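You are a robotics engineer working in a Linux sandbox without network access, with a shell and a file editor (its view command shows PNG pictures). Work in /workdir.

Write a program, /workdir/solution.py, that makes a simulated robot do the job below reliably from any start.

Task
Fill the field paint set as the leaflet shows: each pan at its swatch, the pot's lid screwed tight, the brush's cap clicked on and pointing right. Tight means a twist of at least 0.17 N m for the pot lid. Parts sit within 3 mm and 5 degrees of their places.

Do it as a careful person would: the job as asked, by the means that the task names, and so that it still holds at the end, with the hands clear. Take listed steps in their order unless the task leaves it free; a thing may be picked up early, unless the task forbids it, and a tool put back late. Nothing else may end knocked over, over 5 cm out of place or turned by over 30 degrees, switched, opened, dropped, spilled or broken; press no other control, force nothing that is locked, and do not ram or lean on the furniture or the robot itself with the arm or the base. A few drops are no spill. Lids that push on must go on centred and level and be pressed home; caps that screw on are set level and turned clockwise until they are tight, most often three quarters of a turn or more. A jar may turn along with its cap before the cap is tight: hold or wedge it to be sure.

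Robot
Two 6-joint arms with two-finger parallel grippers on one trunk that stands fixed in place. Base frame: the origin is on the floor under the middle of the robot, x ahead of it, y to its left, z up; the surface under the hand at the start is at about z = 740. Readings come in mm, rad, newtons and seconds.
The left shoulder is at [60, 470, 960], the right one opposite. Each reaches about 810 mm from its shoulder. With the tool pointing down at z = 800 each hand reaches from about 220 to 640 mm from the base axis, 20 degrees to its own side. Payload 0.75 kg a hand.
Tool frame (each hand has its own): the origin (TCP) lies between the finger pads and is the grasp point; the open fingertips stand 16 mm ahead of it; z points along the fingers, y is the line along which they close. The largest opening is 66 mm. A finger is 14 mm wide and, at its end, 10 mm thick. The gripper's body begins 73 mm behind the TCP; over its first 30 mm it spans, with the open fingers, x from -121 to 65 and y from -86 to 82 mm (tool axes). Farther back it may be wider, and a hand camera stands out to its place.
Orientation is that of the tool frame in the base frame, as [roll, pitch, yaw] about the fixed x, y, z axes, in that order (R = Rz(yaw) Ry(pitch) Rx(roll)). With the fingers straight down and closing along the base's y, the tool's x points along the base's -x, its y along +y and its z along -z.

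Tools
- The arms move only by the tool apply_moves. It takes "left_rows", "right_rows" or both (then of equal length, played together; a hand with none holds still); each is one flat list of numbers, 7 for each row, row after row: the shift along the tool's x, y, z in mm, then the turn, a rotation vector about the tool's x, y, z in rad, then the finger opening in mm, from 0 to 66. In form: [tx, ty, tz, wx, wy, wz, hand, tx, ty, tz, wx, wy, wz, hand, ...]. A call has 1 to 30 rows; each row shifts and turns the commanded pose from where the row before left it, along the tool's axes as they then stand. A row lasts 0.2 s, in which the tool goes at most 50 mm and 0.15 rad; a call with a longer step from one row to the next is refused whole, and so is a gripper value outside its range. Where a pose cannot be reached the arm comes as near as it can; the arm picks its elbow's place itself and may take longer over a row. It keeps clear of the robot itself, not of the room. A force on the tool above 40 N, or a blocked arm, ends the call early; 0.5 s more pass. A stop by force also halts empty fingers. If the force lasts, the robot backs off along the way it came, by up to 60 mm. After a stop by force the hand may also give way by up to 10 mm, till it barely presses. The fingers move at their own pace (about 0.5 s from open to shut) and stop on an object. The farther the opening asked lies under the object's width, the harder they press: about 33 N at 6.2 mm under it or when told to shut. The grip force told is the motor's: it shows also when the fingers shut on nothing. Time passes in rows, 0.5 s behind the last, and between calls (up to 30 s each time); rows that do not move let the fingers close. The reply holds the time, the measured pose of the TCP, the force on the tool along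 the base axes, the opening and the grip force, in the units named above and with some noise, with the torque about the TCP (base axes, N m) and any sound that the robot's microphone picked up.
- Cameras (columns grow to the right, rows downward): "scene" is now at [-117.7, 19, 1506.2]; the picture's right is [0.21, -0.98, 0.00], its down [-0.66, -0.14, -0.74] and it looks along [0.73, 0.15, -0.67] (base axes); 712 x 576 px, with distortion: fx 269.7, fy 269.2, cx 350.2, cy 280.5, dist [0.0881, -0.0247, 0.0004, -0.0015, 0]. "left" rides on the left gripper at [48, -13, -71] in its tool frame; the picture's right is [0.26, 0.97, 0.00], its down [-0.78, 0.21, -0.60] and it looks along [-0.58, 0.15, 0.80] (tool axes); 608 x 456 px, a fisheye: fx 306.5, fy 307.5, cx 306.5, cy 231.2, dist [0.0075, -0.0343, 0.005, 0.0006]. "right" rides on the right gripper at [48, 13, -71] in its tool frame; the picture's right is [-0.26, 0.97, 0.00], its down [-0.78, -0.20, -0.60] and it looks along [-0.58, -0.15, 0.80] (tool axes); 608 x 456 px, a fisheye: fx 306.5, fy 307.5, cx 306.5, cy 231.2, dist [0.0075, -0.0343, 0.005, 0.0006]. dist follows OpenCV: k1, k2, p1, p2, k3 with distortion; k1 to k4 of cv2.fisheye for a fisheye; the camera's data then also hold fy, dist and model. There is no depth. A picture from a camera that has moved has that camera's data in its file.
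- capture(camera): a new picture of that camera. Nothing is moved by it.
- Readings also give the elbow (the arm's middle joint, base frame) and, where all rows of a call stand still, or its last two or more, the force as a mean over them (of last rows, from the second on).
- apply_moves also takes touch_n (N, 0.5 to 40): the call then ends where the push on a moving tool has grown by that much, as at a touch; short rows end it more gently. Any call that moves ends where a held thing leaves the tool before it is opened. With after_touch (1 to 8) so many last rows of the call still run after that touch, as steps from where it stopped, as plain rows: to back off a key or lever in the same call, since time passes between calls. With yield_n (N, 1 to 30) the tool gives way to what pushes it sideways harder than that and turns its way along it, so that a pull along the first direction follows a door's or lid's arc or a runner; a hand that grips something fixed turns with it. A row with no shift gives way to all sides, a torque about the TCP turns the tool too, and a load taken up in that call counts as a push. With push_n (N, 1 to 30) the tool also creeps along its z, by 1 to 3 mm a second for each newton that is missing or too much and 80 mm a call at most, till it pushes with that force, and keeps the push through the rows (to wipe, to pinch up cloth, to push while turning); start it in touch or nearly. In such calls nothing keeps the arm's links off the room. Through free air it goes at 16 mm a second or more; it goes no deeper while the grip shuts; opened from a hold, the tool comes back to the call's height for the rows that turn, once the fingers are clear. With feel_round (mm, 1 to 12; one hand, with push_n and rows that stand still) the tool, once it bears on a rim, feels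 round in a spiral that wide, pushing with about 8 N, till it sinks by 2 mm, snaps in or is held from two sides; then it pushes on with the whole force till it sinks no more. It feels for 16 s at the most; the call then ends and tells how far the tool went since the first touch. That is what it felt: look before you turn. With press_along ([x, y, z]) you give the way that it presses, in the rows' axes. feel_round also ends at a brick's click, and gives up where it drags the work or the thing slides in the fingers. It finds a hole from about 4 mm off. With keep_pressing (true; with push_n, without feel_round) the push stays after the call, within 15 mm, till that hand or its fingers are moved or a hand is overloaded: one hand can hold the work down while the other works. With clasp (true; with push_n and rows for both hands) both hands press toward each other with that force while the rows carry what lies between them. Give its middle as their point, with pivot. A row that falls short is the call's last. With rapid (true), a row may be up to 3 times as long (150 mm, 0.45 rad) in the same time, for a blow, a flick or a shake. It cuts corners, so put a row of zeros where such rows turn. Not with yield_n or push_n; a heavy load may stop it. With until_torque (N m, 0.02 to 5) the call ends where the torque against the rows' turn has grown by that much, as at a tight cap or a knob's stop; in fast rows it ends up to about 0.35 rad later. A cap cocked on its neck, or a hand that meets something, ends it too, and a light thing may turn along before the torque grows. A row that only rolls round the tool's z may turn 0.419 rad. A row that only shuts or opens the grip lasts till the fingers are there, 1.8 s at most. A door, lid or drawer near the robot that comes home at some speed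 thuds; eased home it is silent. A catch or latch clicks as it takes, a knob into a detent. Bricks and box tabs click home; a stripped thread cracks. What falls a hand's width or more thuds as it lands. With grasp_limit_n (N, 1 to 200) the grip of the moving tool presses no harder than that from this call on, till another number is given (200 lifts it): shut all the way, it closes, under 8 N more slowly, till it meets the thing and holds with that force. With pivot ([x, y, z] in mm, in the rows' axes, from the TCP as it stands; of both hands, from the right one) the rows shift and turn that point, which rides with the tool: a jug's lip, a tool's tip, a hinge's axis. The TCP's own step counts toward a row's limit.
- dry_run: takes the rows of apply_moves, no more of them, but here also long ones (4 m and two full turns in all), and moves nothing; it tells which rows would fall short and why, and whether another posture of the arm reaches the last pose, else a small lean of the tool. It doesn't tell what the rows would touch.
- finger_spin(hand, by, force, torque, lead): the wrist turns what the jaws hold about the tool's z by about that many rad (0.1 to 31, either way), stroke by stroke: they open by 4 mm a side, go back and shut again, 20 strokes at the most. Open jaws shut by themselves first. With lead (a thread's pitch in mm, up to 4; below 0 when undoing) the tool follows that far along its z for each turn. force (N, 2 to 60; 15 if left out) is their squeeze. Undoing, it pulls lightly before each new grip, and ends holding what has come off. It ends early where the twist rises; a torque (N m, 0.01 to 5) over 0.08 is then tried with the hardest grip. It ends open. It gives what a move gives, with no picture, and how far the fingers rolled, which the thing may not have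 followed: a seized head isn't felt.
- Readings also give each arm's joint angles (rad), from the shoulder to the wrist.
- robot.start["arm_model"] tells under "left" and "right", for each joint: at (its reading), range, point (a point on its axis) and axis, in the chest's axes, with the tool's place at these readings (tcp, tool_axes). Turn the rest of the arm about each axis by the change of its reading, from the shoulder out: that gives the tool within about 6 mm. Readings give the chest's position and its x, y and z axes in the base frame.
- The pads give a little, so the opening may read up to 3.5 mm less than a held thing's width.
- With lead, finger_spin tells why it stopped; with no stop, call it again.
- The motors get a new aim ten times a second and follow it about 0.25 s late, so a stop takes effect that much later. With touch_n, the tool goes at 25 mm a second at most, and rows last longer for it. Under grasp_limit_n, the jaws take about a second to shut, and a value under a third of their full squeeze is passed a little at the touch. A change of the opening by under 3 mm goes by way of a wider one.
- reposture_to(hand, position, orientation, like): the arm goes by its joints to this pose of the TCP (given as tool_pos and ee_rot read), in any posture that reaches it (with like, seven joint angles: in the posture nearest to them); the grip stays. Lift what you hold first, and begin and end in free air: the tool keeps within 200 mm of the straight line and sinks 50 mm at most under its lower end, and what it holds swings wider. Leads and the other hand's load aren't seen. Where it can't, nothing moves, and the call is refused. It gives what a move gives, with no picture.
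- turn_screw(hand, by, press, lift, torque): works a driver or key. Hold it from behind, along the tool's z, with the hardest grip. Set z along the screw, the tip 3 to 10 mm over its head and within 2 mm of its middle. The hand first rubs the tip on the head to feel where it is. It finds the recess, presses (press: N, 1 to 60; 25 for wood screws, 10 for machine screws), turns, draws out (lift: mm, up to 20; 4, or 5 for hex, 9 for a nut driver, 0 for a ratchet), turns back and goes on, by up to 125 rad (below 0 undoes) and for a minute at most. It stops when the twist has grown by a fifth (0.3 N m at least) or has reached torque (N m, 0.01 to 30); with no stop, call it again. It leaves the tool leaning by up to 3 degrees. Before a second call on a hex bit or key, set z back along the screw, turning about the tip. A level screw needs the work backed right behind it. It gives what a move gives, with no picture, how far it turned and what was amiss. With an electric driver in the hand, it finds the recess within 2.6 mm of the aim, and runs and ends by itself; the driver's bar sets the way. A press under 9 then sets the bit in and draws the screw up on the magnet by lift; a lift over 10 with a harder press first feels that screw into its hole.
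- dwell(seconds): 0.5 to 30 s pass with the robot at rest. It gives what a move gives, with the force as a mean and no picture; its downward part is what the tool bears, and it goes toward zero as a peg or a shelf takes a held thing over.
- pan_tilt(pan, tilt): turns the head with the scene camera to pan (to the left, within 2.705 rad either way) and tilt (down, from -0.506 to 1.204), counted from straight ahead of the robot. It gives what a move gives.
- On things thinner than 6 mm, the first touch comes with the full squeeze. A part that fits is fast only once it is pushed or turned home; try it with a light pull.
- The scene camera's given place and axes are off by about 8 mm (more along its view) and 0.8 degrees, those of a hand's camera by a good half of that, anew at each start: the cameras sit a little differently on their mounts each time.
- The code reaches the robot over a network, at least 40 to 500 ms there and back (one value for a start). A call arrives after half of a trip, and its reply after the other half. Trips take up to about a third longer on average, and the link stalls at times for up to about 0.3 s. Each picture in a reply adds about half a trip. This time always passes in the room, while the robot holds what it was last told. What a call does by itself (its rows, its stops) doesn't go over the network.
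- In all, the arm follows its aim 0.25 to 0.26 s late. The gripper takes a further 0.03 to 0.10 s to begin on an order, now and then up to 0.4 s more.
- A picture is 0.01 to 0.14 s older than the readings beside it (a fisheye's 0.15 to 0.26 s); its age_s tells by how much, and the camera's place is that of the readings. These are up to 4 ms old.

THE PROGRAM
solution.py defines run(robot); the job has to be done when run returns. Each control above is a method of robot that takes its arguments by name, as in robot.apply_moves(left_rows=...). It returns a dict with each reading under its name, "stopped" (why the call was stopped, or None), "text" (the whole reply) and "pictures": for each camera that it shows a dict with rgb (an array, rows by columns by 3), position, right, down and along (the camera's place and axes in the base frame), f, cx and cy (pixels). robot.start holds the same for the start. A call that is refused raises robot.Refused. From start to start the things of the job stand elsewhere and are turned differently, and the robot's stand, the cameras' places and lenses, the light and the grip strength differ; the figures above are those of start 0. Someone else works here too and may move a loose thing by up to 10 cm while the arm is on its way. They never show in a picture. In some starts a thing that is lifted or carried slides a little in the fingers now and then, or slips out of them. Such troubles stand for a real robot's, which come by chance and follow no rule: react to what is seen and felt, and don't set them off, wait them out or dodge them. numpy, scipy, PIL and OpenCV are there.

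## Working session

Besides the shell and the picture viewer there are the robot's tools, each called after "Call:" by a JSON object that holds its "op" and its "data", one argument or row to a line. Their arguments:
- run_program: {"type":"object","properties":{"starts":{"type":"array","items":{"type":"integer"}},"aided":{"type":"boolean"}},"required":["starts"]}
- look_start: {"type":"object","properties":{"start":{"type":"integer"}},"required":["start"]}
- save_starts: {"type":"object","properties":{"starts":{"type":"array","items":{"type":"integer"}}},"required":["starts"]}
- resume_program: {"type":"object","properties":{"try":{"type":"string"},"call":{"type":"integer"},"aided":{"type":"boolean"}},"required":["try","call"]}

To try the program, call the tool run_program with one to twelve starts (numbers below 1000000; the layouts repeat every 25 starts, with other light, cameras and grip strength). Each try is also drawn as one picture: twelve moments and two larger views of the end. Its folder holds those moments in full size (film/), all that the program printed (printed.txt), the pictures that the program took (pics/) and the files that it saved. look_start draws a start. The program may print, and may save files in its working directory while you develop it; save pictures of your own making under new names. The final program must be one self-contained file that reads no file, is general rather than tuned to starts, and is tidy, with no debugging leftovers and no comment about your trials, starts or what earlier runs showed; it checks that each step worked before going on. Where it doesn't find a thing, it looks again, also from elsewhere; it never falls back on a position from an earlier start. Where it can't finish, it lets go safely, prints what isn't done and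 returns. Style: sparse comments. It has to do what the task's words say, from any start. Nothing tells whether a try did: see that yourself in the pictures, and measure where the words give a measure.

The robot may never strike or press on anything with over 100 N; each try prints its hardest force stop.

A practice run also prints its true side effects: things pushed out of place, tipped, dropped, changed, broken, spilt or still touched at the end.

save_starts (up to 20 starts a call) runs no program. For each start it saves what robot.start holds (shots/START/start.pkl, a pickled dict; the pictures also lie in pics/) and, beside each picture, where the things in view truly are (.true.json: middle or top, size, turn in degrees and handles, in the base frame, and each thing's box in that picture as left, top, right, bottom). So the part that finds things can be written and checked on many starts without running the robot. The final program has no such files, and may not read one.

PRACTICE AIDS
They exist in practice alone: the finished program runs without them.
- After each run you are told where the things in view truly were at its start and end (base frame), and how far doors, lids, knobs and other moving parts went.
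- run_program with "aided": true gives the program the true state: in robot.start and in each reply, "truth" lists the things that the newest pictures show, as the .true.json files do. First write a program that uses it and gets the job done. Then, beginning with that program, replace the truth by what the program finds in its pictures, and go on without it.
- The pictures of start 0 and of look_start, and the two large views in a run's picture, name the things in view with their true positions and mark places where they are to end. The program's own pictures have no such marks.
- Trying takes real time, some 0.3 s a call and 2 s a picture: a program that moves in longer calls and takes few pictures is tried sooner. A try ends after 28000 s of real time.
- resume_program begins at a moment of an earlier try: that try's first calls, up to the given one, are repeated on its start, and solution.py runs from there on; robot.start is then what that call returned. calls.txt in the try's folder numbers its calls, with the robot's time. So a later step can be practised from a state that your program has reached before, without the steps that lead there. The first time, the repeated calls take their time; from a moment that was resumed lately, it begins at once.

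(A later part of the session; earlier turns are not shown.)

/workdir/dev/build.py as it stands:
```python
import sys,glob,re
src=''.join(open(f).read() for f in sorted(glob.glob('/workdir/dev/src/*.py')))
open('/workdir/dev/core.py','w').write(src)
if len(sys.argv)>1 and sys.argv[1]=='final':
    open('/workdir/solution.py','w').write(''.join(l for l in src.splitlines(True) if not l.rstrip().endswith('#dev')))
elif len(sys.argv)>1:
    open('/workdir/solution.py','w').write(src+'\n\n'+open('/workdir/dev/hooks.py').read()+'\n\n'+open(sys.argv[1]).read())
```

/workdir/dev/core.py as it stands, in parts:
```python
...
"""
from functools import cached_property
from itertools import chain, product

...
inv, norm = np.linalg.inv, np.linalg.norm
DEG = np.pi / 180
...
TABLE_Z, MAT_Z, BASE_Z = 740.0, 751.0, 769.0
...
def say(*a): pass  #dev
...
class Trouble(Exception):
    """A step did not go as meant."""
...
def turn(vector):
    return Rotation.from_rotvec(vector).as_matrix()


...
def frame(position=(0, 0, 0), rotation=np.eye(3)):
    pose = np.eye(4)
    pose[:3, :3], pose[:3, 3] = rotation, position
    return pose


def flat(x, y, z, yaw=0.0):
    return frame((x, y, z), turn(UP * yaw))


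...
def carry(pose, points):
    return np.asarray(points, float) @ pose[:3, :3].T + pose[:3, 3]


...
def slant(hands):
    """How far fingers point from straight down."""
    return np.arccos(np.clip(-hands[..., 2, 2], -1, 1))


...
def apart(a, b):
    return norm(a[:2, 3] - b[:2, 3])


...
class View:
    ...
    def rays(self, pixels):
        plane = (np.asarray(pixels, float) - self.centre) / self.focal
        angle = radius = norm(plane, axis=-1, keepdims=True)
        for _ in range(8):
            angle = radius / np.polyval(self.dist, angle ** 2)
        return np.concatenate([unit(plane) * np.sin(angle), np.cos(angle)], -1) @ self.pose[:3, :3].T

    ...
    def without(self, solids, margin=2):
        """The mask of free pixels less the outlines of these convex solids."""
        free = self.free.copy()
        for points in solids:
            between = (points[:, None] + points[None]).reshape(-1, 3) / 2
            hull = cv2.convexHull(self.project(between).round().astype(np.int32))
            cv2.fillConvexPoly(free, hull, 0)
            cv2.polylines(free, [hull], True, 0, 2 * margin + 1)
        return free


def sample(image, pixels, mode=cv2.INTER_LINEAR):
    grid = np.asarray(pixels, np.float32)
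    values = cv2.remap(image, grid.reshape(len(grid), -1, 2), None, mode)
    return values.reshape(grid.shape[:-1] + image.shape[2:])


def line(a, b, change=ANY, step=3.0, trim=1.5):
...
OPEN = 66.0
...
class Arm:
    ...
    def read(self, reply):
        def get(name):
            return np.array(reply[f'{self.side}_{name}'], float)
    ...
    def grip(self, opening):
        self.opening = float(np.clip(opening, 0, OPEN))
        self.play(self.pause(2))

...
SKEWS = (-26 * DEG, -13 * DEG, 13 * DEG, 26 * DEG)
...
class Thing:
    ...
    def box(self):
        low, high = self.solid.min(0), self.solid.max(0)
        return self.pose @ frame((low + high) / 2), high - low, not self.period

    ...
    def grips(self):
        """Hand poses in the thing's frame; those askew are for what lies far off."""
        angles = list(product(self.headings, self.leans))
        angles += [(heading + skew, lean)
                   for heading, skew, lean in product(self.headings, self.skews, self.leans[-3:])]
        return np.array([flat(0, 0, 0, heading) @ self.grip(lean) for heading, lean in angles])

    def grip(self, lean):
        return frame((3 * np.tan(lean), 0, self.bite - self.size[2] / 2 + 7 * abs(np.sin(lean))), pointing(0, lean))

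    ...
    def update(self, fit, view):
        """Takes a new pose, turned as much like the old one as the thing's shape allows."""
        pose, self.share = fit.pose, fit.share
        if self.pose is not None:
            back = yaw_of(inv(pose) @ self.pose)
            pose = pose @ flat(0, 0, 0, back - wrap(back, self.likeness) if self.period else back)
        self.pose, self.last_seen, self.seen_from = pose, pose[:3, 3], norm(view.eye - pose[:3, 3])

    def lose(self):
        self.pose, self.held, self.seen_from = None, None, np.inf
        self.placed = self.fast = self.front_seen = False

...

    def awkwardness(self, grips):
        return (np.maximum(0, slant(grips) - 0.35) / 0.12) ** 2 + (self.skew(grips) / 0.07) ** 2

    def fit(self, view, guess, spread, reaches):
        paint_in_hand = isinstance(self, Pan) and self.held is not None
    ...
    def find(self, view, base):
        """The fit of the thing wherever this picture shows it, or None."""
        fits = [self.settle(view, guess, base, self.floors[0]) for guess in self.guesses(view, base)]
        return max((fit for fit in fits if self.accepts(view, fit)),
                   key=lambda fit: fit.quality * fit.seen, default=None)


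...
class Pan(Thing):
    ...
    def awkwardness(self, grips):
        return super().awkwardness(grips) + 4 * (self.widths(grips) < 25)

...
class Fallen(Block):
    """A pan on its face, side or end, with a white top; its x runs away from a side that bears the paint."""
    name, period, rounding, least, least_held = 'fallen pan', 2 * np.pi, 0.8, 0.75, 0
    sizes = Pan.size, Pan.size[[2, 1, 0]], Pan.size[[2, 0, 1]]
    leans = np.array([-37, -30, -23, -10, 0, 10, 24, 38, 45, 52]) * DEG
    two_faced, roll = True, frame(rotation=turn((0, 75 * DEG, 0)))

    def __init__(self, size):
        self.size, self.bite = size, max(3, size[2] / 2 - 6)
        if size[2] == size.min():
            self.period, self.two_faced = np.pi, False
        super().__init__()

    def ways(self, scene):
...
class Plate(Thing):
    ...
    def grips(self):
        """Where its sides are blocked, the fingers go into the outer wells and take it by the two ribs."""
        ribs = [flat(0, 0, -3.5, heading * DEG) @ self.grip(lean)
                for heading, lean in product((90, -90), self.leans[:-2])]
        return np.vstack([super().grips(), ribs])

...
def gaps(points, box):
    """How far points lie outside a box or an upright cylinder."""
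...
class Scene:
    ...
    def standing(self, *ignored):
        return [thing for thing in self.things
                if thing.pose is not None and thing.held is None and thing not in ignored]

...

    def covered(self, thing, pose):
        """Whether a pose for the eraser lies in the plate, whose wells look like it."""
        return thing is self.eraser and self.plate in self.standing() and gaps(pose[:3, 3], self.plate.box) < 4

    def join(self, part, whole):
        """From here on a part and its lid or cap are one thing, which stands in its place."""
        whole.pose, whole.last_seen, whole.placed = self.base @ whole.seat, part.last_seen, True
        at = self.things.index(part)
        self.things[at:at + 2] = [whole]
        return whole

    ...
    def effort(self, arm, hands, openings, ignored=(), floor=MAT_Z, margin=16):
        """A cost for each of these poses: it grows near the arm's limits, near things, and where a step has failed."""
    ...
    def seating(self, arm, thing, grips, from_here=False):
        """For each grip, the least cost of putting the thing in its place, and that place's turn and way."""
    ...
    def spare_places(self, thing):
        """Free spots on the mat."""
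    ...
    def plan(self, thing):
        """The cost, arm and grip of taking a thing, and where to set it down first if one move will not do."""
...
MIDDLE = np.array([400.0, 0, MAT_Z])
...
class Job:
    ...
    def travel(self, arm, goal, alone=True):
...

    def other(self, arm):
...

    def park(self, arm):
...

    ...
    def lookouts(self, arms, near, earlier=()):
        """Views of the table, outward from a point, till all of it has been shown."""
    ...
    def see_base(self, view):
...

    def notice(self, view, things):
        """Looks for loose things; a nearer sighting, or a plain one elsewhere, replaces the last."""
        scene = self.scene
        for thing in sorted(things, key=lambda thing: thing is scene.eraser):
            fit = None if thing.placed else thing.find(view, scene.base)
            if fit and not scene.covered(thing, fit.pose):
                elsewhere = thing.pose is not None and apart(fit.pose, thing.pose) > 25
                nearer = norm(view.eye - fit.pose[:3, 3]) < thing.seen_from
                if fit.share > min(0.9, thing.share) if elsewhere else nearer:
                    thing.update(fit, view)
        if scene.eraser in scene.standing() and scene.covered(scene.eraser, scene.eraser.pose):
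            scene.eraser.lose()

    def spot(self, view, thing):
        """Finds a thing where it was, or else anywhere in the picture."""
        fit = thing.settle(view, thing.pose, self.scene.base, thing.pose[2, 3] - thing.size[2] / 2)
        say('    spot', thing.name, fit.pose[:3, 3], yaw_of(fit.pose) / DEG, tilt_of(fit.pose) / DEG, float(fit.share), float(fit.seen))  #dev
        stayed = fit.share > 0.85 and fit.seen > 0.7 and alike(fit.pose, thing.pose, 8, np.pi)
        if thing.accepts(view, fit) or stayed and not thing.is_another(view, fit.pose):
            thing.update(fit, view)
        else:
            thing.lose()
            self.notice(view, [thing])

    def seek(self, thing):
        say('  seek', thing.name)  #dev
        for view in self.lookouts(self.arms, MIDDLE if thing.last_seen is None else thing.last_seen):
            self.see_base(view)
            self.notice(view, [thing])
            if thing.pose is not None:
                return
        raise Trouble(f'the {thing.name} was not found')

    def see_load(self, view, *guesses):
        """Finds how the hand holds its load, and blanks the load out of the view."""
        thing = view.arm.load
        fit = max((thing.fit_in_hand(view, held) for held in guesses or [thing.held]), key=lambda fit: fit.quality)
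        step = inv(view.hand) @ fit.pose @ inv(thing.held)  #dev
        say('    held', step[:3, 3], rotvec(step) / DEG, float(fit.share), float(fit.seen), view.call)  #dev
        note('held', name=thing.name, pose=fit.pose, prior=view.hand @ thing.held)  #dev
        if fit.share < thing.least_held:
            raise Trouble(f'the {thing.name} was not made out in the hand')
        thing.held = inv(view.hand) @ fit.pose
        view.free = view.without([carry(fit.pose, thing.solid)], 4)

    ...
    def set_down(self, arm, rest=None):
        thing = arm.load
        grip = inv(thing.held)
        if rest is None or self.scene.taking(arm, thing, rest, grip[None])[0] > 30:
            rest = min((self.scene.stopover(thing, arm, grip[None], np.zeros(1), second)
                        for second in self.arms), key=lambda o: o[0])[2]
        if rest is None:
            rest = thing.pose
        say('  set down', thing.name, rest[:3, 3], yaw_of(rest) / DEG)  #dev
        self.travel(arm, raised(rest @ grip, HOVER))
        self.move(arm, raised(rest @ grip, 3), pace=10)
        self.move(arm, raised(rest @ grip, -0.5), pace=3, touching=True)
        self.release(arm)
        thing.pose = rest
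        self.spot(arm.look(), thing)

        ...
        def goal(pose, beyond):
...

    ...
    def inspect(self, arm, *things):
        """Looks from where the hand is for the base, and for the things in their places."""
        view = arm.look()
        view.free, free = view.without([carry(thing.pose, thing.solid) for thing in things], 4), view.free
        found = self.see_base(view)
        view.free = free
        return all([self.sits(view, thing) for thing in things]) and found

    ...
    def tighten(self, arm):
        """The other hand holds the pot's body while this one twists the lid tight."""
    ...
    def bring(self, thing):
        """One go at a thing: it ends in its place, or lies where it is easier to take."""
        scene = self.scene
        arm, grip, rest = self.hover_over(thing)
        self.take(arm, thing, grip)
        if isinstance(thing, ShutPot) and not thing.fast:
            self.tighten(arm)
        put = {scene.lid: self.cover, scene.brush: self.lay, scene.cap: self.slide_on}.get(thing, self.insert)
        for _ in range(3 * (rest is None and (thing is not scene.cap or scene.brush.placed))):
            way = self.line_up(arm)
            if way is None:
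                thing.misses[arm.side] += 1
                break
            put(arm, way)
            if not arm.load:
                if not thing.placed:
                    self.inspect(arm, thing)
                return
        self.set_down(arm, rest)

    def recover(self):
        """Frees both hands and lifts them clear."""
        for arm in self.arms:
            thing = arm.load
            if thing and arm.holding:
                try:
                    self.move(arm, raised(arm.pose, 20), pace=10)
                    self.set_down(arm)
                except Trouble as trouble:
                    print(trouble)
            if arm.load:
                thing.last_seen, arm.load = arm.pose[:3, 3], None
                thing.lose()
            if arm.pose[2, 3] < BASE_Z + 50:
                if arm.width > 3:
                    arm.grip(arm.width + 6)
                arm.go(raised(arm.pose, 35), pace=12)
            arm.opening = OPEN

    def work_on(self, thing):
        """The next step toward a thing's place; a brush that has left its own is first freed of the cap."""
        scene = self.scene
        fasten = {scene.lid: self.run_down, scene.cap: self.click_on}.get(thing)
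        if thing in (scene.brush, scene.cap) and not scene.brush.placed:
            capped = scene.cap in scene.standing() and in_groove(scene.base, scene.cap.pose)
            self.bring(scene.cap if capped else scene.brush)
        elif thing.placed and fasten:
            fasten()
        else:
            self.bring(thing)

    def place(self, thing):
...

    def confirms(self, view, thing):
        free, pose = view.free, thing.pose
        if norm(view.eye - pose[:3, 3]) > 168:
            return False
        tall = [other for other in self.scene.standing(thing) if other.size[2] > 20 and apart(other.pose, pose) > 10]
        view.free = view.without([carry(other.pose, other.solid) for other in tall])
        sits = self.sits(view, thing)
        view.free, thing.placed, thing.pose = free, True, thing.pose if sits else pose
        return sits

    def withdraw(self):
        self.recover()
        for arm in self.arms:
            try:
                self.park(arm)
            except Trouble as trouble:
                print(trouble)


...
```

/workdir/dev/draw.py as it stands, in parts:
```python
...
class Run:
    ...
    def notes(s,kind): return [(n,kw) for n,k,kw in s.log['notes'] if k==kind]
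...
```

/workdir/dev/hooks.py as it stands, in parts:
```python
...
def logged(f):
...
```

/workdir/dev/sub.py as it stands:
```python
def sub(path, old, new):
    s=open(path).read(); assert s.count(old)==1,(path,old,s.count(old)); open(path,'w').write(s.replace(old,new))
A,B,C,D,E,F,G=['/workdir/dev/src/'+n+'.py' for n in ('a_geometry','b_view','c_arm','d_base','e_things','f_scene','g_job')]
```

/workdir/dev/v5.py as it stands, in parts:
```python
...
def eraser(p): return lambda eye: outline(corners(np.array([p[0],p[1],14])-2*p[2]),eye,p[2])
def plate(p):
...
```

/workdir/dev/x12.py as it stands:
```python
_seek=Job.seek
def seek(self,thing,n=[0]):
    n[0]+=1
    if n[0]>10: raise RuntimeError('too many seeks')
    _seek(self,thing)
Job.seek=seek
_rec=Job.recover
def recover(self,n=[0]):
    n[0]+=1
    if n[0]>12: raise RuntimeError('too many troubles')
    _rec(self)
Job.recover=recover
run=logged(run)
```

```bash
cd /workdir/dev; export OMP_NUM_THREADS=1 OPENBLAS_NUM_THREADS=1; cat > p45.py <<'E'
from sub import *
sub(A,"from functools import cached_property\n","from copy import copy\nfrom functools import cached_property\n")
sub(B,'''        return free


def sample(''','''        return free

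    def blind_to(self, things, margin=2):
        view = copy(self)
        view.free = self.without([carry(thing.pose, thing.solid) for thing in things], margin)
        return view


def sample(''')
sub(E,"'fallen pan', 2 * np.pi, 0.8, 0.75, 0\n    sizes = Pan.size, Pan.size[[2, 1, 0]], Pan.size[[2, 0, 1]]\n","'fallen pan', 2 * np.pi, 1.2, 0.75, 0\n    sizes = Pan.size[np.array([(0, 1, 2), (2, 1, 0), (2, 0, 1)])] - (0.5, 0.5, 0)\n")
sub(E,'''    def awkwardness(self, grips):
        return 50 * (np.abs(grips[..., 0, 1]) > 0.7)

''','')
s=open(F).read()
old=s[s.index("    def covered(self, thing, pose):"):s.index("    def join(")]
sub(F,old,'''    def look_alikes(self, thing):
        """The eraser and the plate's wells may be taken for another plain box."""
        return [other for other in self.standing(thing) if other in (self.eraser, self.plate)]

''')
s=open(G).read()
old=s[s.index("    def notice(self, view, things):"):s.index("    def spot(")]
sub(G,old,'''    def notice(self, view, things):
        """Looks for loose things; a nearer sighting, or a plain one elsewhere, replaces the last."""
        scene = self.scene
        for thing in sorted(things, key=lambda thing: isinstance(thing, Block)):
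            clear = view.blind_to(scene.look_alikes(thing), 0) if isinstance(thing, Block) else view
            fit = None if thing.placed else thing.find(clear, scene.base)
            if fit:
                elsewhere = thing.pose is not None and apart(fit.pose, thing.pose) > 25
                nearer = norm(view.eye - fit.pose[:3, 3]) < thing.seen_from
                if fit.share > min(0.9, thing.share) if elsewhere else nearer:
                    thing.update(fit, view)
        if {scene.eraser, scene.plate} <= set(scene.standing()) and gaps(scene.eraser.pose[:3, 3], scene.plate.box) < 4:
            scene.eraser.lose()

''')
s=open(G).read()
old=s[s.index("    def seek(self, thing):"):s.index("    def see_load(")]
sub(G,old,'''    def search(self, thing, *others):
        """Looks outward from where a thing was last seen. Gives it, the clearest of the others, or None."""
        say('  seek', thing.name, len(others))  #dev
        for view in self.lookouts(self.arms, MIDDLE if thing.last_seen is None else thing.last_seen):
            self.see_base(view)
            self.notice(view, [thing, *others])
            found = [one for one in (thing, *others) if one.pose is not None]
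            if found:
                say('  found', [(one.name, one.size, one.pose[:3, 3], one.share) for one in found])  #dev
                return max(found, key=lambda one: one.share + (one is thing))
        return None

    def seek(self, thing):
        if not self.search(thing):
            raise Trouble(f'the {thing.name} was not found')

''')
sub(G,"        thing.pose = rest\n        self.spot(","        thing.pose, thing.last_seen = rest, rest[:3, 3]\n        self.spot(")
sub(G,'''        view.free, free = view.without([carry(thing.pose, thing.solid) for thing in things], 4), view.free
        found = self.see_base(view)
        view.free = free
''','''        found = self.see_base(view.blind_to(things, 4))
''')
s=open(G).read()
old=s[s.index("    def confirms("):s.index("    def withdraw(")]
sub(G,old,'''    def confirms(self, view, thing):
        pose = thing.pose
        if norm(view.eye - pose[:3, 3]) > 168:
            return False
        tall = [other for other in self.scene.standing(thing) if other.size[2] > 20 and apart(other.pose, pose) > 10]
        sits = self.sits(view.blind_to(tall), thing)
        thing.placed, thing.pose = True, thing.pose if sits else pose
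        return sits

''')
sub(G,'''            self.tighten(arm)
''','''            self.tighten(arm)
        if isinstance(thing, Fallen) and rest is None:
            spin, way = scene.seating(arm, thing, inv(thing.held)[None], from_here=True)[1][0]
            rest = scene.base @ way @ spin
''')
sub(G,'''    def recover(self):
''','''    def regain(self, pan):
        """Looks for a lost pan. If its paint shows nowhere it has fallen over, and is rolled till the paint is up."""
        found = self.search(pan)
        for _ in range(5):
            found = found or self.search(pan, *map(Fallen, Fallen.sizes))
            if found is None:
                raise Trouble(f'the {pan.name} was not found')
            if found is pan:
                return
            self.bring(found)
            pan.last_seen, found = found.last_seen, None

    def recover(self):
''')
sub(G,'''        elif thing.placed and fasten:
''','''        elif thing in scene.pans and thing.pose is None:
            self.regain(thing)
        elif thing.placed and fasten:
''')
sub(G,"        for _ in range(8):\n            if thing.done:","        for _ in range(10):\n            if thing.done:")
E
python3 p45.py; python3 build.py
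cat > x22.py <<'E'
import random
_take=Job.take; DONE=set()
def take(self,arm,thing,grip):
    _take(self,arm,thing,grip)
    if thing in CHOSEN and thing not in DONE:
        DONE.add(thing)
        spots=self.scene.spare_places(thing); spots=spots[np.argsort(norm(spots-thing.pose[:3,3],axis=1))[:12]]
        for _ in range(30):
            h=arm.pose; goal=frame(np.r_[random.choice(spots)[:2],random.uniform(790,830)],h[:3,:3]@turn((0,random.choice((-1,1))*random.uniform(30,60)*DEG,0)))
            if self.scene.effort(arm,goal[None],30)[0]<15: break
        self.travel(arm,goal); arm.grip(arm.width+12); arm.grip(OPEN)
        T=self.robot_truth(arm); say('  DROP',thing.name,[(t['centre'],t['yaw'],t['tilt']) for t in T if thing.name.split()[0] in t['name']])
        raise Trouble('dropped')
Job.take=take
def robot_truth(self,arm):
    T=arm.robot.capture(camera='scene').get('truth') or []; return T['things'] if isinstance(T,dict) else T
Job.robot_truth=robot_truth
CHOSEN=[]
def fill(self):
    s=self.scene; CHOSEN.extend(random.sample(s.pans,4))
    for thing in s.pans:
        if thing in CHOSEN: say('RESULT',thing.name,self.place(thing))
    for a in self.arms: self.park(a)
    raise RuntimeError('enough')
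Job.fill=fill
_s=Job.search
def search(self,*a,n=[0]):
    n[0]+=1
    if n[0]>22: raise RuntimeError('too many seeks')
    return _s(self,*a)
Job.search=search
run=logged(run)
E
sed -i 's/_seek=Job.seek/_seek=Job.search/; s/def seek(self,thing,n=\[0\]):/def seek(self,*a,n=[0]):/; s/    _seek(self,thing)/    return _seek(self,*a)/; s/Job.seek=seek/Job.search=seek/' x12.py
cat > d9.py <<'E'
# plan for fallen pans, offline
from d2 import *
import time
for f in sorted(glob.glob('/workdir/runs/028_*'))[::2]:
    R=Run(f.split('/')[-1]);n0=[n for n,kw in R.notes('scene') if kw['fixtures']][0];s=scene(R,n0+1);out=[]
    for k,size in enumerate(Fallen.sizes):
        p=Fallen(size);old=s.pans[k].pose;s.pans[k].pose=None
        for yaw in (0,1.6,3.1,4.7):
            p.pose=flat(*old[:2,3],MAT_Z+size[2]/2,yaw);t=time.time();c,a,g,rest=s.plan(p);out.append(f"{c:.0f}{a.side[0]}{slant(g)/DEG:.0f}{'*' if rest is not None else ''}")
        s.pans[k].pose=old
    print(f[-3:],len(s.spare_places(p)),' '.join(out),round(time.time()-t,1))
E
timeout 550 python3 d9.py
```

```text
100 44 14l30 22l24* 14l30 22l24* 19r30 20r30 30r30* 27l45 14l23 21l24* 21l24* 21l24* 5.2
104 58 infl37 infl37 infl37 infl37 17r30 17r30 25r10* 26r10* 15l30 24l24* 24l24* 24l24* 4.9
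113 28 14r30 15r30 14r30 14r30 18r30 17r30 25r0* 25r0* 18l38 33l30* 27l38* 31l38* 4.2
118 47 infl37 infl37 infl37 infl37 18r30 17r30 25r10* 25r10* 17l38 28l38* 26l38* 27l37* 5.3
120 15 14l30 24l24* 14l30 24l24* 18r30 18r30 25r10* 19l30 14l23 22l24* 22l24* 22l24* 4.0
122 43 24r45 30r45* infl37 19007308568164296r52 17r30 17r30 26r10* 26r10* 18l38 29l38* 27l38* 28l38* 4.5
```

```bash
cd /workdir/dev; export OMP_NUM_THREADS=1 OPENBLAS_NUM_THREADS=1; cat > p46.py <<'E'
from sub import *
sub(E,"    leans = np.array([-37, -30, -23, -10, 0, 10, 24, 38, 45, 52]) * DEG\n","    leans, skews = np.array([-37, -30, -23, -10, 0, 10, 22, 31, 38, 45]) * DEG, SKEWS\n")
sub(E,"[:24:3]","[:20:4]")
E
python3 p46.py; python3 build.py; timeout 550 python3 d9.py; python3 build.py x22.py
```

```text
100 44 14l31 24l31* 14l31 24l22* 19r30 20r30 30r31* 28l45 14l30 21l22* 21l22* 21l22* 5.8
104 58 38r38* 35r38* 39r38* 36r38* 17r30 17r30 25r10* 26r10* 15l30 24l22* 24l22* 24l22* 5.5
113 28 14r31 15r30 14r31 14r30 18r30 17r30 25r0* 25r0* 18l38 34l38* 28l31* 33l38* 10.0
118 47 42l45* 40r45* 42l45* 42l45* 17r30 17r30 25r10* 25r10* 19l38 30l38* 28l31* 29l38* 5.7
120 15 15l30 27l31* 15l30 27l22* 18r30 18r30 25r10* 19l30 17l37 25l22* 25l22* 25l22* 4.8
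122 43 24r45 31r45* 35r38* 34r38* 17r30 17r30 26r10* 26r10* 20l37 32l38* 30l38* 29l38* 6.3
```

Call:
{"op": "run_program", "data": {
  "starts": [300,302,305,308,317,318],
  "aided": true
}}

```text
start 300: the program ran to its end; ended at 1274 s after 589 calls; force stops 0; side effects: none; picture: runs/042_start300/film.png
truly, at the start (base frame, mm): paint set base middle [390.0, 81.0, 760.0], turned -94.0 degrees; yellow full pan middle [587.0, 93.0, 757.0], turned -85.0 degrees; orange full pan middle [525.0, -21.0, 757.0], turned 112.0 degrees; red full pan middle [590.0, 145.0, 757.0], turned -108.0 degrees; pink full pan middle [502.0, -98.0, 757.0], turned -4.0 degrees; purple full pan middle [531.0, 30.0, 757.0], turned -77.0 degrees; blue full pan middle [574.0, -99.0, 757.0], turned 111.0 degrees; teal full pan middle [551.0, 202.0, 757.0], turned -117.0 degrees; green full pan middle [597.0, 5.0, 757.0], turned -91.0 degrees; brown full pan middle [524.0, 123.0, 757.0], turned -90.0 degrees; mixing plate middle [375.0, 401.0, 753.0], turned 130.0 degrees; grey eraser middle [576.0, -49.0, 758.0], turned -95.0 degrees; water pot middle [373.0, -153.0, 771.0], turned 171.0 degrees; pocket brush middle [390.0, 241.0, 765.0], turned -94.0 degrees; pot lid middle [457.0, -166.0, 757.0], turned 62.0 degrees; brush cap middle [389.0, 306.0, 765.0], turned -94.0 degrees
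truly, at the end (base frame, mm): paint set base middle [394.0, 89.0, 760.0], turned -95.0 degrees; yellow full pan middle [587.0, 93.0, 757.0], turned -85.0 degrees; orange full pan middle [434.0, 155.0, 770.0], turned 85.0 degrees; red full pan middle [591.0, 145.0, 757.0], turned -108.0 degrees; pink full pan middle [502.0, -97.0, 757.0], turned -4.0 degrees; purple full pan middle [428.0, 86.0, 770.0], turned 85.0 degrees; blue full pan middle [574.0, -99.0, 757.0], turned 111.0 degrees; teal full pan middle [424.0, 40.0, 770.0], turned -95.0 degrees; green full pan middle [598.0, 5.0, 757.0], turned -91.0 degrees; brown full pan middle [421.0, -6.0, 770.0], turned -95.0 degrees; mixing plate middle [375.0, 401.0, 753.0], turned 130.0 degrees; grey eraser middle [576.0, -49.0, 758.0], turned -95.0 degrees; water pot middle [373.0, -153.0, 771.0], turned 171.0 degrees; pocket brush middle [390.0, 241.0, 765.0], turned -94.0 degrees; pot lid middle [457.0, -166.0, 757.0], turned 62.0 degrees; brush cap middle [389.0, 306.0, 765.0], turned -94.0 degrees
Traceback (most recent call last):
  File "solution.py", line 2373, in run
    f(Spy(robot))
    ~^^^^^^^^^^^^
  File "solution.py", line 2292, in run
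    job.fill()
    ~~~~~~~~^^
  File "solution.py", line 2453, in fill
    raise RuntimeError('enough')
RuntimeError: enough

start 302: the program ran to its end; ended at 969 s after 439 calls; force stops 0; side effects: none; picture: runs/042_start302/film.png
truly, at the start (base frame, mm): paint set base middle [391.0, -69.0, 760.0], turned -92.0 degrees; yellow full pan middle [607.0, -36.0, 757.0], turned 123.0 degrees; orange full pan middle [519.0, -125.0, 757.0], turned -83.0 degrees; red full pan middle [585.0, 55.0, 757.0], turned -14.0 degrees; pink full pan middle [518.0, -224.0, 757.0], turned 91.0 degrees; purple full pan middle [521.0, -73.0, 757.0], turned -106.0 degrees; blue full pan middle [610.0, -208.0, 757.0], turned 140.0 degrees; teal full pan middle [524.0, 31.0, 757.0], turned -83.0 degrees; green full pan middle [544.0, -162.0, 757.0], turned 78.0 degrees; brown full pan middle [522.0, -21.0, 757.0], turned -88.0 degrees; mixing plate middle [508.0, 234.0, 754.0], turned 131.0 degrees; grey eraser middle [539.0, -351.0, 758.0], turned 147.0 degrees; water pot middle [290.0, -306.0, 771.0], turned 116.0 degrees; pocket brush middle [384.0, 91.0, 765.0], turned -92.0 degrees; pot lid middle [435.0, -241.0, 757.0], turned 49.0 degrees; brush cap middle [381.0, 156.0, 765.0], turned -92.0 degrees
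truly, at the end (base frame, mm): paint set base middle [389.0, -66.0, 760.0], turned -91.0 degrees; yellow full pan middle [607.0, -36.0, 757.0], turned 123.0 degrees; orange full pan middle [425.0, 2.0, 770.0], turned -92.0 degrees; red full pan middle [424.0, -20.0, 770.0], turned -92.0 degrees; pink full pan middle [424.0, -43.0, 770.0], turned -91.0 degrees; purple full pan middle [521.0, -73.0, 757.0], turned -106.0 degrees; blue full pan middle [610.0, -208.0, 757.0], turned 140.0 degrees; teal full pan middle [422.0, -113.0, 770.0], turned -92.0 degrees; green full pan middle [546.0, -159.0, 757.0], turned 78.0 degrees; brown full pan middle [522.0, -21.0, 757.0], turned -88.0 degrees; mixing plate middle [508.0, 234.0, 754.0], turned 131.0 degrees; grey eraser middle [539.0, -351.0, 758.0], turned 147.0 degrees; water pot middle [290.0, -306.0, 771.0], turned 116.0 degrees; pocket brush middle [384.0, 91.0, 765.0], turned -92.0 degrees; pot lid middle [435.0, -241.0, 757.0], turned 49.0 degrees; brush cap middle [381.0, 156.0, 765.0], turned -92.0 degrees
Traceback (most recent call last):
  File "solution.py", line 2373, in run
    f(Spy(robot))
    ~^^^^^^^^^^^^
  File "solution.py", line 2292, in run
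    job.fill()
    ~~~~~~~~^^
  File "solution.py", line 2453, in fill
    raise RuntimeError('enough')
RuntimeError: enough

start 305: the program ran to its end; ended at 1375 s after 631 calls; force stops 0; side effects: none; picture: runs/042_start305/film.png
truly, at the start (base frame, mm): paint set base middle [389.0, 57.0, 760.0], turned -91.0 degrees; yellow full pan middle [585.0, 79.0, 757.0], turned -82.0 degrees; orange full pan middle [518.0, 2.0, 757.0], turned -82.0 degrees; red full pan middle [604.0, 160.0, 757.0], turned 54.0 degrees; pink full pan middle [510.0, -98.0, 757.0], turned -174.0 degrees; purple full pan middle [519.0, 54.0, 757.0], turned -105.0 degrees; blue full pan middle [565.0, -94.0, 757.0], turned -133.0 degrees; teal full pan middle [530.0, 166.0, 757.0], turned -174.0 degrees; green full pan middle [567.0, 27.0, 757.0], turned -71.0 degrees; brown full pan middle [530.0, 99.0, 757.0], turned -59.0 degrees; mixing plate middle [471.0, 331.0, 758.0], turned 117.0 degrees; grey eraser middle [394.0, -232.0, 755.0], turned -146.0 degrees; water pot middle [337.0, -185.0, 771.0], turned 163.0 degrees; pocket brush middle [380.0, 216.0, 765.0], turned -91.0 degrees; pot lid middle [439.0, -131.0, 757.0], turned -105.0 degrees; brush cap middle [375.0, 281.0, 765.0], turned -91.0 degrees
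truly, at the end (base frame, mm): paint set base middle [388.0, 63.0, 760.0], turned -91.0 degrees; yellow full pan middle [424.0, 154.0, 770.0], turned 89.0 degrees; orange full pan middle [423.0, 131.0, 770.0], turned -90.0 degrees; red full pan middle [423.0, 108.0, 770.0], turned -91.0 degrees; pink full pan middle [511.0, -98.0, 757.0], turned -174.0 degrees; purple full pan middle [519.0, 55.0, 757.0], turned -105.0 degrees; blue full pan middle [565.0, -94.0, 757.0], turned -133.0 degrees; teal full pan middle [422.0, 16.0, 770.0], turned 89.0 degrees; green full pan middle [567.0, 27.0, 757.0], turned -71.0 degrees; brown full pan middle [530.0, 99.0, 757.0], turned -59.0 degrees; mixing plate middle [471.0, 331.0, 758.0], turned 117.0 degrees; grey eraser middle [394.0, -233.0, 755.0], turned -146.0 degrees; water pot middle [337.0, -185.0, 771.0], turned 163.0 degrees; pocket brush middle [380.0, 216.0, 765.0], turned -91.0 degrees; pot lid middle [441.0, -134.0, 757.0], turned -106.0 degrees; brush cap middle [375.0, 281.0, 765.0], turned -91.0 degrees
Traceback (most recent call last):
  File "solution.py", line 2373, in run
    f(Spy(robot))
    ~^^^^^^^^^^^^
  File "solution.py", line 2292, in run
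    job.fill()
    ~~~~~~~~^^
  File "solution.py", line 2453, in fill
    raise RuntimeError('enough')
RuntimeError: enough

start 308: the program ran to its end; ended at 417 s after 196 calls; force stops 0; side effects: none; picture: runs/042_start308/film.png
truly, at the start (base frame, mm): paint set base middle [340.0, -60.0, 760.0], turned -90.0 degrees; yellow full pan middle [535.0, -34.0, 757.0], turned -81.0 degrees; orange full pan middle [470.0, -112.0, 757.0], turned -81.0 degrees; red full pan middle [564.0, 18.0, 757.0], turned 141.0 degrees; pink full pan middle [501.0, -156.0, 757.0], turned -65.0 degrees; purple full pan middle [456.0, -53.0, 757.0], turned -25.0 degrees; blue full pan middle [535.0, -219.0, 757.0], turned 91.0 degrees; teal full pan middle [457.0, 51.0, 757.0], turned -41.0 degrees; green full pan middle [551.0, -80.0, 757.0], turned -34.0 degrees; brown full pan middle [470.0, -8.0, 757.0], turned -86.0 degrees; mixing plate middle [434.0, 242.0, 753.0], turned -170.0 degrees; grey eraser middle [369.0, -349.0, 755.0], turned 45.0 degrees; water pot middle [282.0, -253.0, 771.0], turned -8.0 degrees; pocket brush middle [328.0, 99.0, 765.0], turned -90.0 degrees; pot lid middle [441.0, -278.0, 757.0], turned 2.0 degrees; brush cap middle [322.0, 164.0, 765.0], turned -90.0 degrees
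truly, at the end (base frame, mm): paint set base middle [340.0, -54.0, 760.0], turned -89.0 degrees; yellow full pan middle [535.0, -34.0, 757.0], turned -81.0 degrees; orange full pan middle [470.0, -112.0, 757.0], turned -81.0 degrees; red full pan middle [373.0, -8.0, 770.0], turned 91.0 degrees; pink full pan middle [501.0, -156.0, 757.0], turned -65.0 degrees; purple full pan middle [374.0, -53.0, 770.0], turned -89.0 degrees; blue full pan middle [535.0, -219.0, 757.0], turned 91.0 degrees; teal full pan middle [457.0, 51.0, 757.0], turned -41.0 degrees; green full pan middle [375.0, -122.0, 770.0], turned -89.0 degrees; brown full pan middle [376.0, -145.0, 770.0], turned -89.0 degrees; mixing plate middle [434.0, 242.0, 753.0], turned -170.0 degrees; grey eraser middle [369.0, -349.0, 755.0], turned 45.0 degrees; water pot middle [282.0, -253.0, 771.0], turned -8.0 degrees; pocket brush middle [328.0, 99.0, 765.0], turned -90.0 degrees; pot lid middle [441.0, -278.0, 757.0], turned 2.0 degrees; brush cap middle [322.0, 164.0, 765.0], turned -90.0 degrees
Traceback (most recent call last):
  File "solution.py", line 2373, in run
    f(Spy(robot))
    ~^^^^^^^^^^^^
  File "solution.py", line 2292, in run
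    job.fill()
    ~~~~~~~~^^
  File "solution.py", line 2453, in fill
    raise RuntimeError('enough')
RuntimeError: enough

start 317: the program ran to its end; ended at 428 s after 216 calls; force stops 0; side effects: none; picture: runs/042_start317/film.png
truly, at the start (base frame, mm): paint set base middle [387.0, -16.0, 760.0], turned -89.0 degrees; yellow full pan middle [582.0, 14.0, 757.0], turned -80.0 degrees; orange full pan middle [518.0, -65.0, 757.0], turned -80.0 degrees; red full pan middle [608.0, 92.0, 757.0], turned -96.0 degrees; pink full pan middle [539.0, -114.0, 757.0], turned 31.0 degrees; purple full pan middle [517.0, -13.0, 757.0], turned -103.0 degrees; blue full pan middle [558.0, -163.0, 757.0], turned -38.0 degrees; teal full pan middle [515.0, 91.0, 757.0], turned -80.0 degrees; green full pan middle [586.0, -77.0, 757.0], turned -115.0 degrees; brown full pan middle [516.0, 39.0, 757.0], turned -85.0 degrees; mixing plate middle [584.0, 262.0, 758.0], turned 65.0 degrees; grey eraser middle [377.0, -216.0, 758.0], turned -161.0 degrees; water pot middle [305.0, -197.0, 771.0], turned -159.0 degrees; pocket brush middle [372.0, 144.0, 765.0], turned -89.0 degrees; pot lid middle [441.0, -262.0, 757.0], turned -159.0 degrees; brush cap middle [365.0, 208.0, 765.0], turned -89.0 degrees
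truly, at the end (base frame, mm): paint set base middle [388.0, -11.0, 760.0], turned -88.0 degrees; yellow full pan middle [582.0, 14.0, 757.0], turned -80.0 degrees; orange full pan middle [419.0, 59.0, 770.0], turned -88.0 degrees; red full pan middle [420.0, 37.0, 770.0], turned -88.0 degrees; pink full pan middle [421.0, 13.0, 770.0], turned 92.0 degrees; purple full pan middle [517.0, -13.0, 757.0], turned -103.0 degrees; blue full pan middle [558.0, -163.0, 757.0], turned -38.0 degrees; teal full pan middle [424.0, -56.0, 770.0], turned -87.0 degrees; green full pan middle [586.0, -77.0, 757.0], turned -115.0 degrees; brown full pan middle [516.0, 39.0, 757.0], turned -85.0 degrees; mixing plate middle [584.0, 262.0, 758.0], turned 65.0 degrees; grey eraser middle [377.0, -216.0, 758.0], turned -161.0 degrees; water pot middle [305.0, -197.0, 771.0], turned -159.0 degrees; pocket brush middle [372.0, 144.0, 765.0], turned -89.0 degrees; pot lid middle [441.0, -262.0, 757.0], turned -159.0 degrees; brush cap middle [365.0, 208.0, 765.0], turned -89.0 degrees
Traceback (most recent call last):
  File "solution.py", line 2373, in run
    f(Spy(robot))
    ~^^^^^^^^^^^^
  File "solution.py", line 2292, in run
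    job.fill()
    ~~~~~~~~^^
  File "solution.py", line 2453, in fill
    raise RuntimeError('enough')
RuntimeError: enough

start 318: the program ran to its end; ended at 1226 s after 549 calls; force stops 0; side effects: none; picture: runs/042_start318/film.png
truly, at the start (base frame, mm): paint set base middle [391.0, -15.0, 760.0], turned -93.0 degrees; yellow full pan middle [587.0, 2.0, 757.0], turned -84.0 degrees; orange full pan middle [528.0, -131.0, 757.0], turned -43.0 degrees; red full pan middle [604.0, 85.0, 757.0], turned -66.0 degrees; pink full pan middle [514.0, -185.0, 757.0], turned -15.0 degrees; purple full pan middle [539.0, -27.0, 757.0], turned -98.0 degrees; blue full pan middle [576.0, -172.0, 757.0], turned -97.0 degrees; teal full pan middle [538.0, 107.0, 757.0], turned -74.0 degrees; green full pan middle [601.0, -108.0, 757.0], turned -136.0 degrees; brown full pan middle [523.0, 31.0, 757.0], turned -89.0 degrees; mixing plate middle [560.0, 282.0, 754.0], turned -54.0 degrees; grey eraser middle [600.0, -227.0, 758.0], turned 174.0 degrees; water pot middle [363.0, -236.0, 771.0], turned 64.0 degrees; pocket brush middle [386.0, 145.0, 765.0], turned -93.0 degrees; pot lid middle [464.0, -232.0, 757.0], turned 0.0 degrees; brush cap middle [384.0, 210.0, 765.0], turned -93.0 degrees
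truly, at the end (base frame, mm): paint set base middle [392.0, -12.0, 760.0], turned -92.0 degrees; yellow full pan middle [587.0, 2.0, 757.0], turned -84.0 degrees; orange full pan middle [528.0, -131.0, 757.0], turned -43.0 degrees; red full pan middle [427.0, 33.0, 770.0], turned -92.0 degrees; pink full pan middle [427.0, 10.0, 770.0], turned 88.0 degrees; purple full pan middle [540.0, -27.0, 757.0], turned -98.0 degrees; blue full pan middle [576.0, -172.0, 757.0], turned -97.0 degrees; teal full pan middle [424.0, -59.0, 770.0], turned -93.0 degrees; green full pan middle [423.0, -82.0, 770.0], turned -92.0 degrees; brown full pan middle [523.0, 31.0, 757.0], turned -89.0 degrees; mixing plate middle [560.0, 282.0, 754.0], turned -54.0 degrees; grey eraser middle [600.0, -227.0, 758.0], turned 174.0 degrees; water pot middle [363.0, -236.0, 771.0], turned 64.0 degrees; pocket brush middle [386.0, 145.0, 765.0], turned -93.0 degrees; pot lid middle [464.0, -232.0, 757.0], turned 0.0 degrees; brush cap middle [384.0, 210.0, 765.0], turned -93.0 degrees
Traceback (most recent call last):
  File "solution.py", line 2373, in run
    f(Spy(robot))
    ~^^^^^^^^^^^^
  File "solution.py", line 2292, in run
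    job.fill()
    ~~~~~~~~^^
  File "solution.py", line 2453, in fill
    raise RuntimeError('enough')
RuntimeError: enough
```

```bash
cd /workdir/dev; cp final_038.py ../solution.py; for f in ../runs/042_start{300,305}/log.txt; do echo $f; grep -E "DROP|RESULT|TROUBLE|found|paint|set down|plan fallen|STOPPED|seek" $f | sed -E 's/np.float64|array//g; s/ +/ /g' | cut -c1-170; done
```

```text
../runs/042_start300/log.txt
 55 142s TROUBLE the left hand cannot reach [440. -65. 822.]
 56 144s set down orange pan [487.54 222.88 757.5 ] 90.00
 83 183s RESULT orange pan True
 94 202s DROP purple pan [([549.0, 26.0, 757.0], 103.0, 180)]
 94 202s TROUBLE dropped
 96 204s seek purple pan 0
157 283s seek purple pan 3
160 288s found [('fallen pan', ([18.5, 29.5, 13. ]), ([547.41, 28.78, 757.66]), (0.8717948717948718))]
160 290s plan fallen pan left 14.98 lean 30.00 skew 0.00 None
162 297s plan fallen pan left 12.30 lean 30.00 skew 0.00 None
167 301s set down fallen pan [487.54 222.88 761.62] -90.00
175 311s seek purple pan 3
177 315s found [('fallen pan', ([12.5, 29.5, 19. ]), ([489.25, 230.83, 760.19]), (0.9))]
179 318s paint 0.28
179 319s plan fallen pan left 15.85 lean 23.00 skew 0.00 None
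181 323s plan fallen pan left 14.55 lean 23.00 skew 0.00 None
188 334s set down fallen pan [487.54 246.88 760.5 ] 112.50
195 343s seek purple pan 3
197 346s found [('fallen pan', ([12.5, 29.5, 19. ]), ([489.16, 246.81, 760.12]), (0.9420289855072463))]
199 349s paint 0.28
199 350s plan fallen pan left 16.00 lean 23.00 skew 0.00 None
201 353s seek fallen pan 0
203 356s found [('fallen pan', ([12.5, 29.5, 19. ]), ([488.9 , 246.86, 760.95]), (0.8933333333333333))]
205 359s paint 0.28
205 360s plan fallen pan left 16.32 lean 23.00 skew 0.00 None
207 364s plan fallen pan left 14.43 lean 23.00 skew 0.00 None
212 370s set down fallen pan [487.54 222.88 759.5 ] 90.00
219 379s seek purple pan 3
221 383s found [('purple pan', ([19., 30., 13.]), ([488.25, 218.8 , 755.69]), (1.0))]
247 420s RESULT purple pan True
258 431s DROP teal pan [([465.0, 307.0, 757.0], 63.0, 180)]
258 431s TROUBLE dropped
260 432s seek teal pan 0
327 514s seek teal pan 3
330 519s found [('fallen pan', ([18.5, 29.5, 13. ]), ([461.67, 309.93, 756.9 ]), (0.8717948717948718)), ('fallen pan', ([12.5, 29.5, 19. ]), ([463.73, 308.21, 751.68]), (
330 522s plan fallen pan left 12.45 lean 23.00 skew 0.00 None
332 528s plan fallen pan left 10.05 lean 23.00 skew 0.00 None
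337 535s set down fallen pan [415.54 -65.12 761.62] -0.00
344 543s seek teal pan 3
347 549s found [('fallen pan', ([12.5, 29.5, 19. ]), ([411.74, -66.7 , 760.79]), (0.9833333333333333))]
349 553s seek fallen pan 0
351 555s found [('fallen pan', ([12.5, 29.5, 19. ]), ([414.78, -67.4 , 756.43]), (1.0))]
353 559s paint 0.21
353 560s plan fallen pan right 19.44 lean 23.00 skew 0.00 None
355 564s plan fallen pan right 18.26 lean 23.00 skew 0.00 None
362 571s set down fallen pan [367.54 -65.12 759.5 ] 180.00
369 582s seek teal pan 3
371 586s found [('teal pan', ([19., 30., 13.]), ([372.52, -64.61, 756.01]), (1.0))]
389 609s RESULT teal pan True
401 624s DROP brown pan [([514.0, 109.0, 760.0], -90.0, 90)]
401 624s TROUBLE dropped
403 625s seek brown pan 0
422 650s found [('brown pan', ([19., 30., 13.]), ([455.58, -29.15, 763. ]), (0.7833333333333333))]
424 659s seek brown pan 0
487 740s TROUBLE the brown pan was not found
487 740s seek brown pan 0
535 800s seek brown pan 3
549 827s found [('fallen pan', ([12.5, 29.5, 19. ]), ([511.24, 113.38, 760.3 ]), (0.9333333333333333)), ('fallen pan', ([12.5, 18.5, 30. ]), ([498.05, 112.08, 765.55]), (
551 831s paint 0.70
551 832s plan fallen pan left 19.52 lean 23.00 skew 0.00 None
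553 838s plan fallen pan left 17.45 lean 23.00 skew 0.00 None
560 845s set down fallen pan [391.54 -65.12 759.5 ] 180.00
567 855s seek brown pan 3
570 862s found [('brown pan', ([19., 30., 13.]), ([395.75, -67.04, 755.97]), (1.0))]
588 890s RESULT brown pan True
../runs/042_start305/log.txt
 54 129s TROUBLE the left hand cannot reach [ 379. -136. 791.]
 55 132s set down yellow pan [330.75 -87.97 757.5 ] 67.50
 84 181s RESULT yellow pan True
 93 194s TROUBLE the left hand cannot reach [523. -16. 796.]
 94 197s set down orange pan [330.75 -87.97 757.5 ] 90.00
121 231s RESULT orange pan True
132 244s DROP red pan [([428.0, -100.0, 763.0], 30.0, 154)]
132 244s TROUBLE dropped
132 244s seek red pan 0
198 326s seek red pan 3
215 353s found [('fallen pan', ([18.5, 29.5, 13. ]), ([ 433.88, -102.78, 761.68]), (0.8846153846153846))]
215 358s plan fallen pan right 21.02 lean 23.00 skew 0.00 None
218 371s plan fallen pan right 21.73 lean 10.00 skew 0.00 [ 378.75 -111.97]
220 377s seek fallen pan 0
228 387s found [('fallen pan', ([18.5, 29.5, 13. ]), ([ 434.86, -101.99, 758.15]), (0.7619047619047619))]
228 397s plan fallen pan right 22.79 lean 0.00 skew 0.00 [ 378.75 -111.97]
230 409s plan fallen pan right 20.72 lean 10.00 skew 0.00 [ 378.75 -111.97]
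237 416s set down fallen pan [ 378.75 -111.97 757.5 ] 180.00
244 425s seek red pan 3
246 429s found [('fallen pan', ([18.5, 29.5, 13. ]), ([ 379.99, -111.63, 756.51]), (0.8840579710144928)), ('fallen pan', ([12.5, 29.5, 19. ]), ([ 381.29, -111.46, 756.71]
246 431s plan fallen pan right 12.17 lean 23.00 skew 0.00 None
248 436s plan fallen pan right 10.44 lean 23.00 skew 0.00 None
259 456s set down fallen pan [ 378.75 -111.97 757.5 ] -112.50
266 465s seek red pan 3
268 468s found [('fallen pan', ([18.5, 29.5, 13. ]), ([ 379.33, -112.98, 756.32]), (0.9855072463768116)), ('fallen pan', ([12.5, 29.5, 19. ]), ([ 380.22, -111.97, 756.73]
268 471s plan fallen pan right 12.22 lean 23.00 skew 0.00 None
270 476s plan fallen pan right 10.05 lean 23.00 skew 0.00 None
275 482s set down fallen pan [ 354.75 -111.97 761.62] -0.00
282 490s seek red pan 3
284 494s found [('fallen pan', ([12.5, 29.5, 19. ]), ([ 352.87, -110.44, 760.75]), (1.0))]
286 497s paint 0.19
286 499s plan fallen pan right 15.90 lean 23.00 skew 0.00 None
288 503s plan fallen pan right 14.65 lean 23.00 skew 0.00 None
293 512s set down fallen pan [ 378.75 -111.97 760.5 ] -112.50
300 523s seek red pan 3
302 526s found [('fallen pan', ([12.5, 18.5, 30. ]), ([ 376.54, -108.68, 766.87]), (0.9074074074074074))]
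305 533s seek fallen pan 0
361 611s TROUBLE the fallen pan was not found
361 611s seek red pan 0
413 677s seek red pan 3
416 682s found [('fallen pan', ([12.5, 18.5, 30. ]), ([ 376.36, -109.6 , 767. ]), (0.8518518518518519))]
419 687s seek fallen pan 0
483 773s TROUBLE the fallen pan was not found
483 773s seek red pan 0
535 851s seek red pan 3
540 860s found [('fallen pan', ([12.5, 29.5, 19. ]), ([ 379.45, -113.48, 756.55]), (1.0))]
543 867s paint 0.92
543 868s plan fallen pan right 16.32 lean 23.00 skew 0.00 None
546 875s seek fallen pan 0
548 878s found [('fallen pan', ([12.5, 29.5, 19. ]), ([ 380.43, -110.45, 760.44]), (0.9130434782608695))]
554 885s paint 0.13
554 886s plan fallen pan right 15.16 lean 23.00 skew 0.00 None
556 889s seek fallen pan 0
558 892s found [('fallen pan', ([12.5, 29.5, 19. ]), ([ 380.68, -110.19, 760.33]), (0.782608695652174))]
560 895s paint 0.13
560 896s plan fallen pan right 15.86 lean 23.00 skew 0.00 None
562 900s plan fallen pan right 14.78 lean 23.00 skew 0.00 None
567 906s set down fallen pan [ 378.75 -111.97 759.5 ] -45.00
574 915s seek red pan 3
576 920s found [('red pan', ([19., 30., 13.]), ([ 383.11, -111.83, 746.41]), (1.0))]
595 942s RESULT red pan True
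602 950s TROUBLE the left hand cannot reach [547. -40. 794.]
603 952s set down teal pan [536.58 164.71 756.18] 6.35
630 980s RESULT teal pan True
```

```bash
cd /workdir/dev; for f in ../runs/042_start{302,308,317,318}/log.txt; do echo $f; grep -E "DROP|TROUBLE|paint|set down fallen|STOPPED|seek" $f | sed -E 's/np.float64|array//g; s/ +/ /g' | cut -c1-110; done
```

```text
../runs/042_start302/log.txt
 53 133s DROP orange pan [([551.0, -42.0, 757.0], 121.0, 180)]
 53 133s TROUBLE dropped
 55 134s seek orange pan 0
118 231s seek orange pan 3
129 256s set down fallen pan [511.27 81.69 761.62] -90.00
136 264s seek orange pan 3
140 271s seek fallen pan 0
144 275s paint 0.26
153 291s set down fallen pan [487.27 81.69 760.5 ] 67.50
160 298s seek orange pan 3
164 305s seek fallen pan 0
168 312s paint 0.25
176 325s set down fallen pan [ 367.27 -230.31 759.5 ] 45.00
183 333s seek orange pan 3
211 375s TROUBLE the left hand cannot reach [487. 106. 809.]
253 423s DROP pink pan [([532.0, -177.0, 763.0], -114.0, 126)]
253 423s TROUBLE dropped
255 424s seek pink pan 0
312 491s seek pink pan 3
323 513s set down fallen pan [ 511.27 -110.31 761.62] -90.00
331 522s seek pink pan 3
340 541s set down fallen pan [ 367.27 -254.31 761.62] -45.00
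348 553s seek pink pan 3
352 561s paint 0.66
359 573s set down fallen pan [ 487.27 -206.31 759.5 ] -45.00
366 582s seek pink pan 3
398 626s DROP teal pan [([585.0, -12.0, 757.0], -83.0, 0)]
398 626s TROUBLE dropped
400 627s seek teal pan 0
../runs/042_start308/log.txt
 53 142s TROUBLE the left hand cannot reach [520. 16. 818.]
 97 209s DROP purple pan [([511.0, -67.0, 757.0], -25.0, 0)]
 97 209s TROUBLE dropped
 99 210s seek purple pan 0
129 254s TROUBLE the right hand cannot reach [ 544. -104. 801.]
171 302s DROP brown pan [([473.0, -7.0, 757.0], -111.0, 0)]
171 302s TROUBLE dropped
173 303s seek brown pan 0
../runs/042_start317/log.txt
 51 135s DROP orange pan [([519.0, -48.0, 757.0], -80.0, 0)]
 51 135s TROUBLE dropped
 51 135s seek orange pan 0
 94 207s DROP red pan [([538.0, -45.0, 757.0], -95.0, 0)]
 94 207s TROUBLE dropped
 94 207s seek red pan 0
142 276s TROUBLE the right hand cannot reach [541. -40. 792.]
190 324s DROP teal pan [([504.0, -57.0, 757.0], -80.0, 0)]
190 324s TROUBLE dropped
192 325s seek teal pan 0
../runs/042_start318/log.txt
 54 145s DROP red pan [([470.0, 206.0, 757.0], 114.0, 180)]
 54 145s TROUBLE dropped
 54 145s seek red pan 0
109 229s seek red pan 3
119 252s set down fallen pan [468.28 127.34 761.62] 45.00
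126 260s seek red pan 3
130 267s paint 0.90
139 288s set down fallen pan [468.28 151.34 760.5 ] 22.50
146 294s seek red pan 3
150 301s paint 0.89
156 318s paint 0.88
160 329s paint 0.89
164 340s paint 0.89
168 351s paint 0.89
170 359s TROUBLE the fallen pan was not seen at rest
174 363s seek red pan 0
192 387s seek red pan 0
200 397s seek red pan 0
263 475s TROUBLE the red pan was not found
263 475s seek red pan 0
284 502s seek red pan 0
337 571s TROUBLE the red pan was not found
337 571s seek red pan 0
393 645s seek red pan 3
398 653s paint 0.90
405 671s set down fallen pan [564.28 31.34 759.5 ] 135.00
412 681s seek red pan 3
449 726s DROP pink pan [([437.0, -169.0, 757.0], -14.0, 0)]
449 726s TROUBLE dropped
451 727s seek pink pan 0
484 769s DROP teal pan [([589.0, 77.0, 757.0], -73.0, 0)]
484 769s TROUBLE dropped
486 770s seek teal pan 0
518 813s TROUBLE the right hand cannot reach [ 516. -185. 824.]
```

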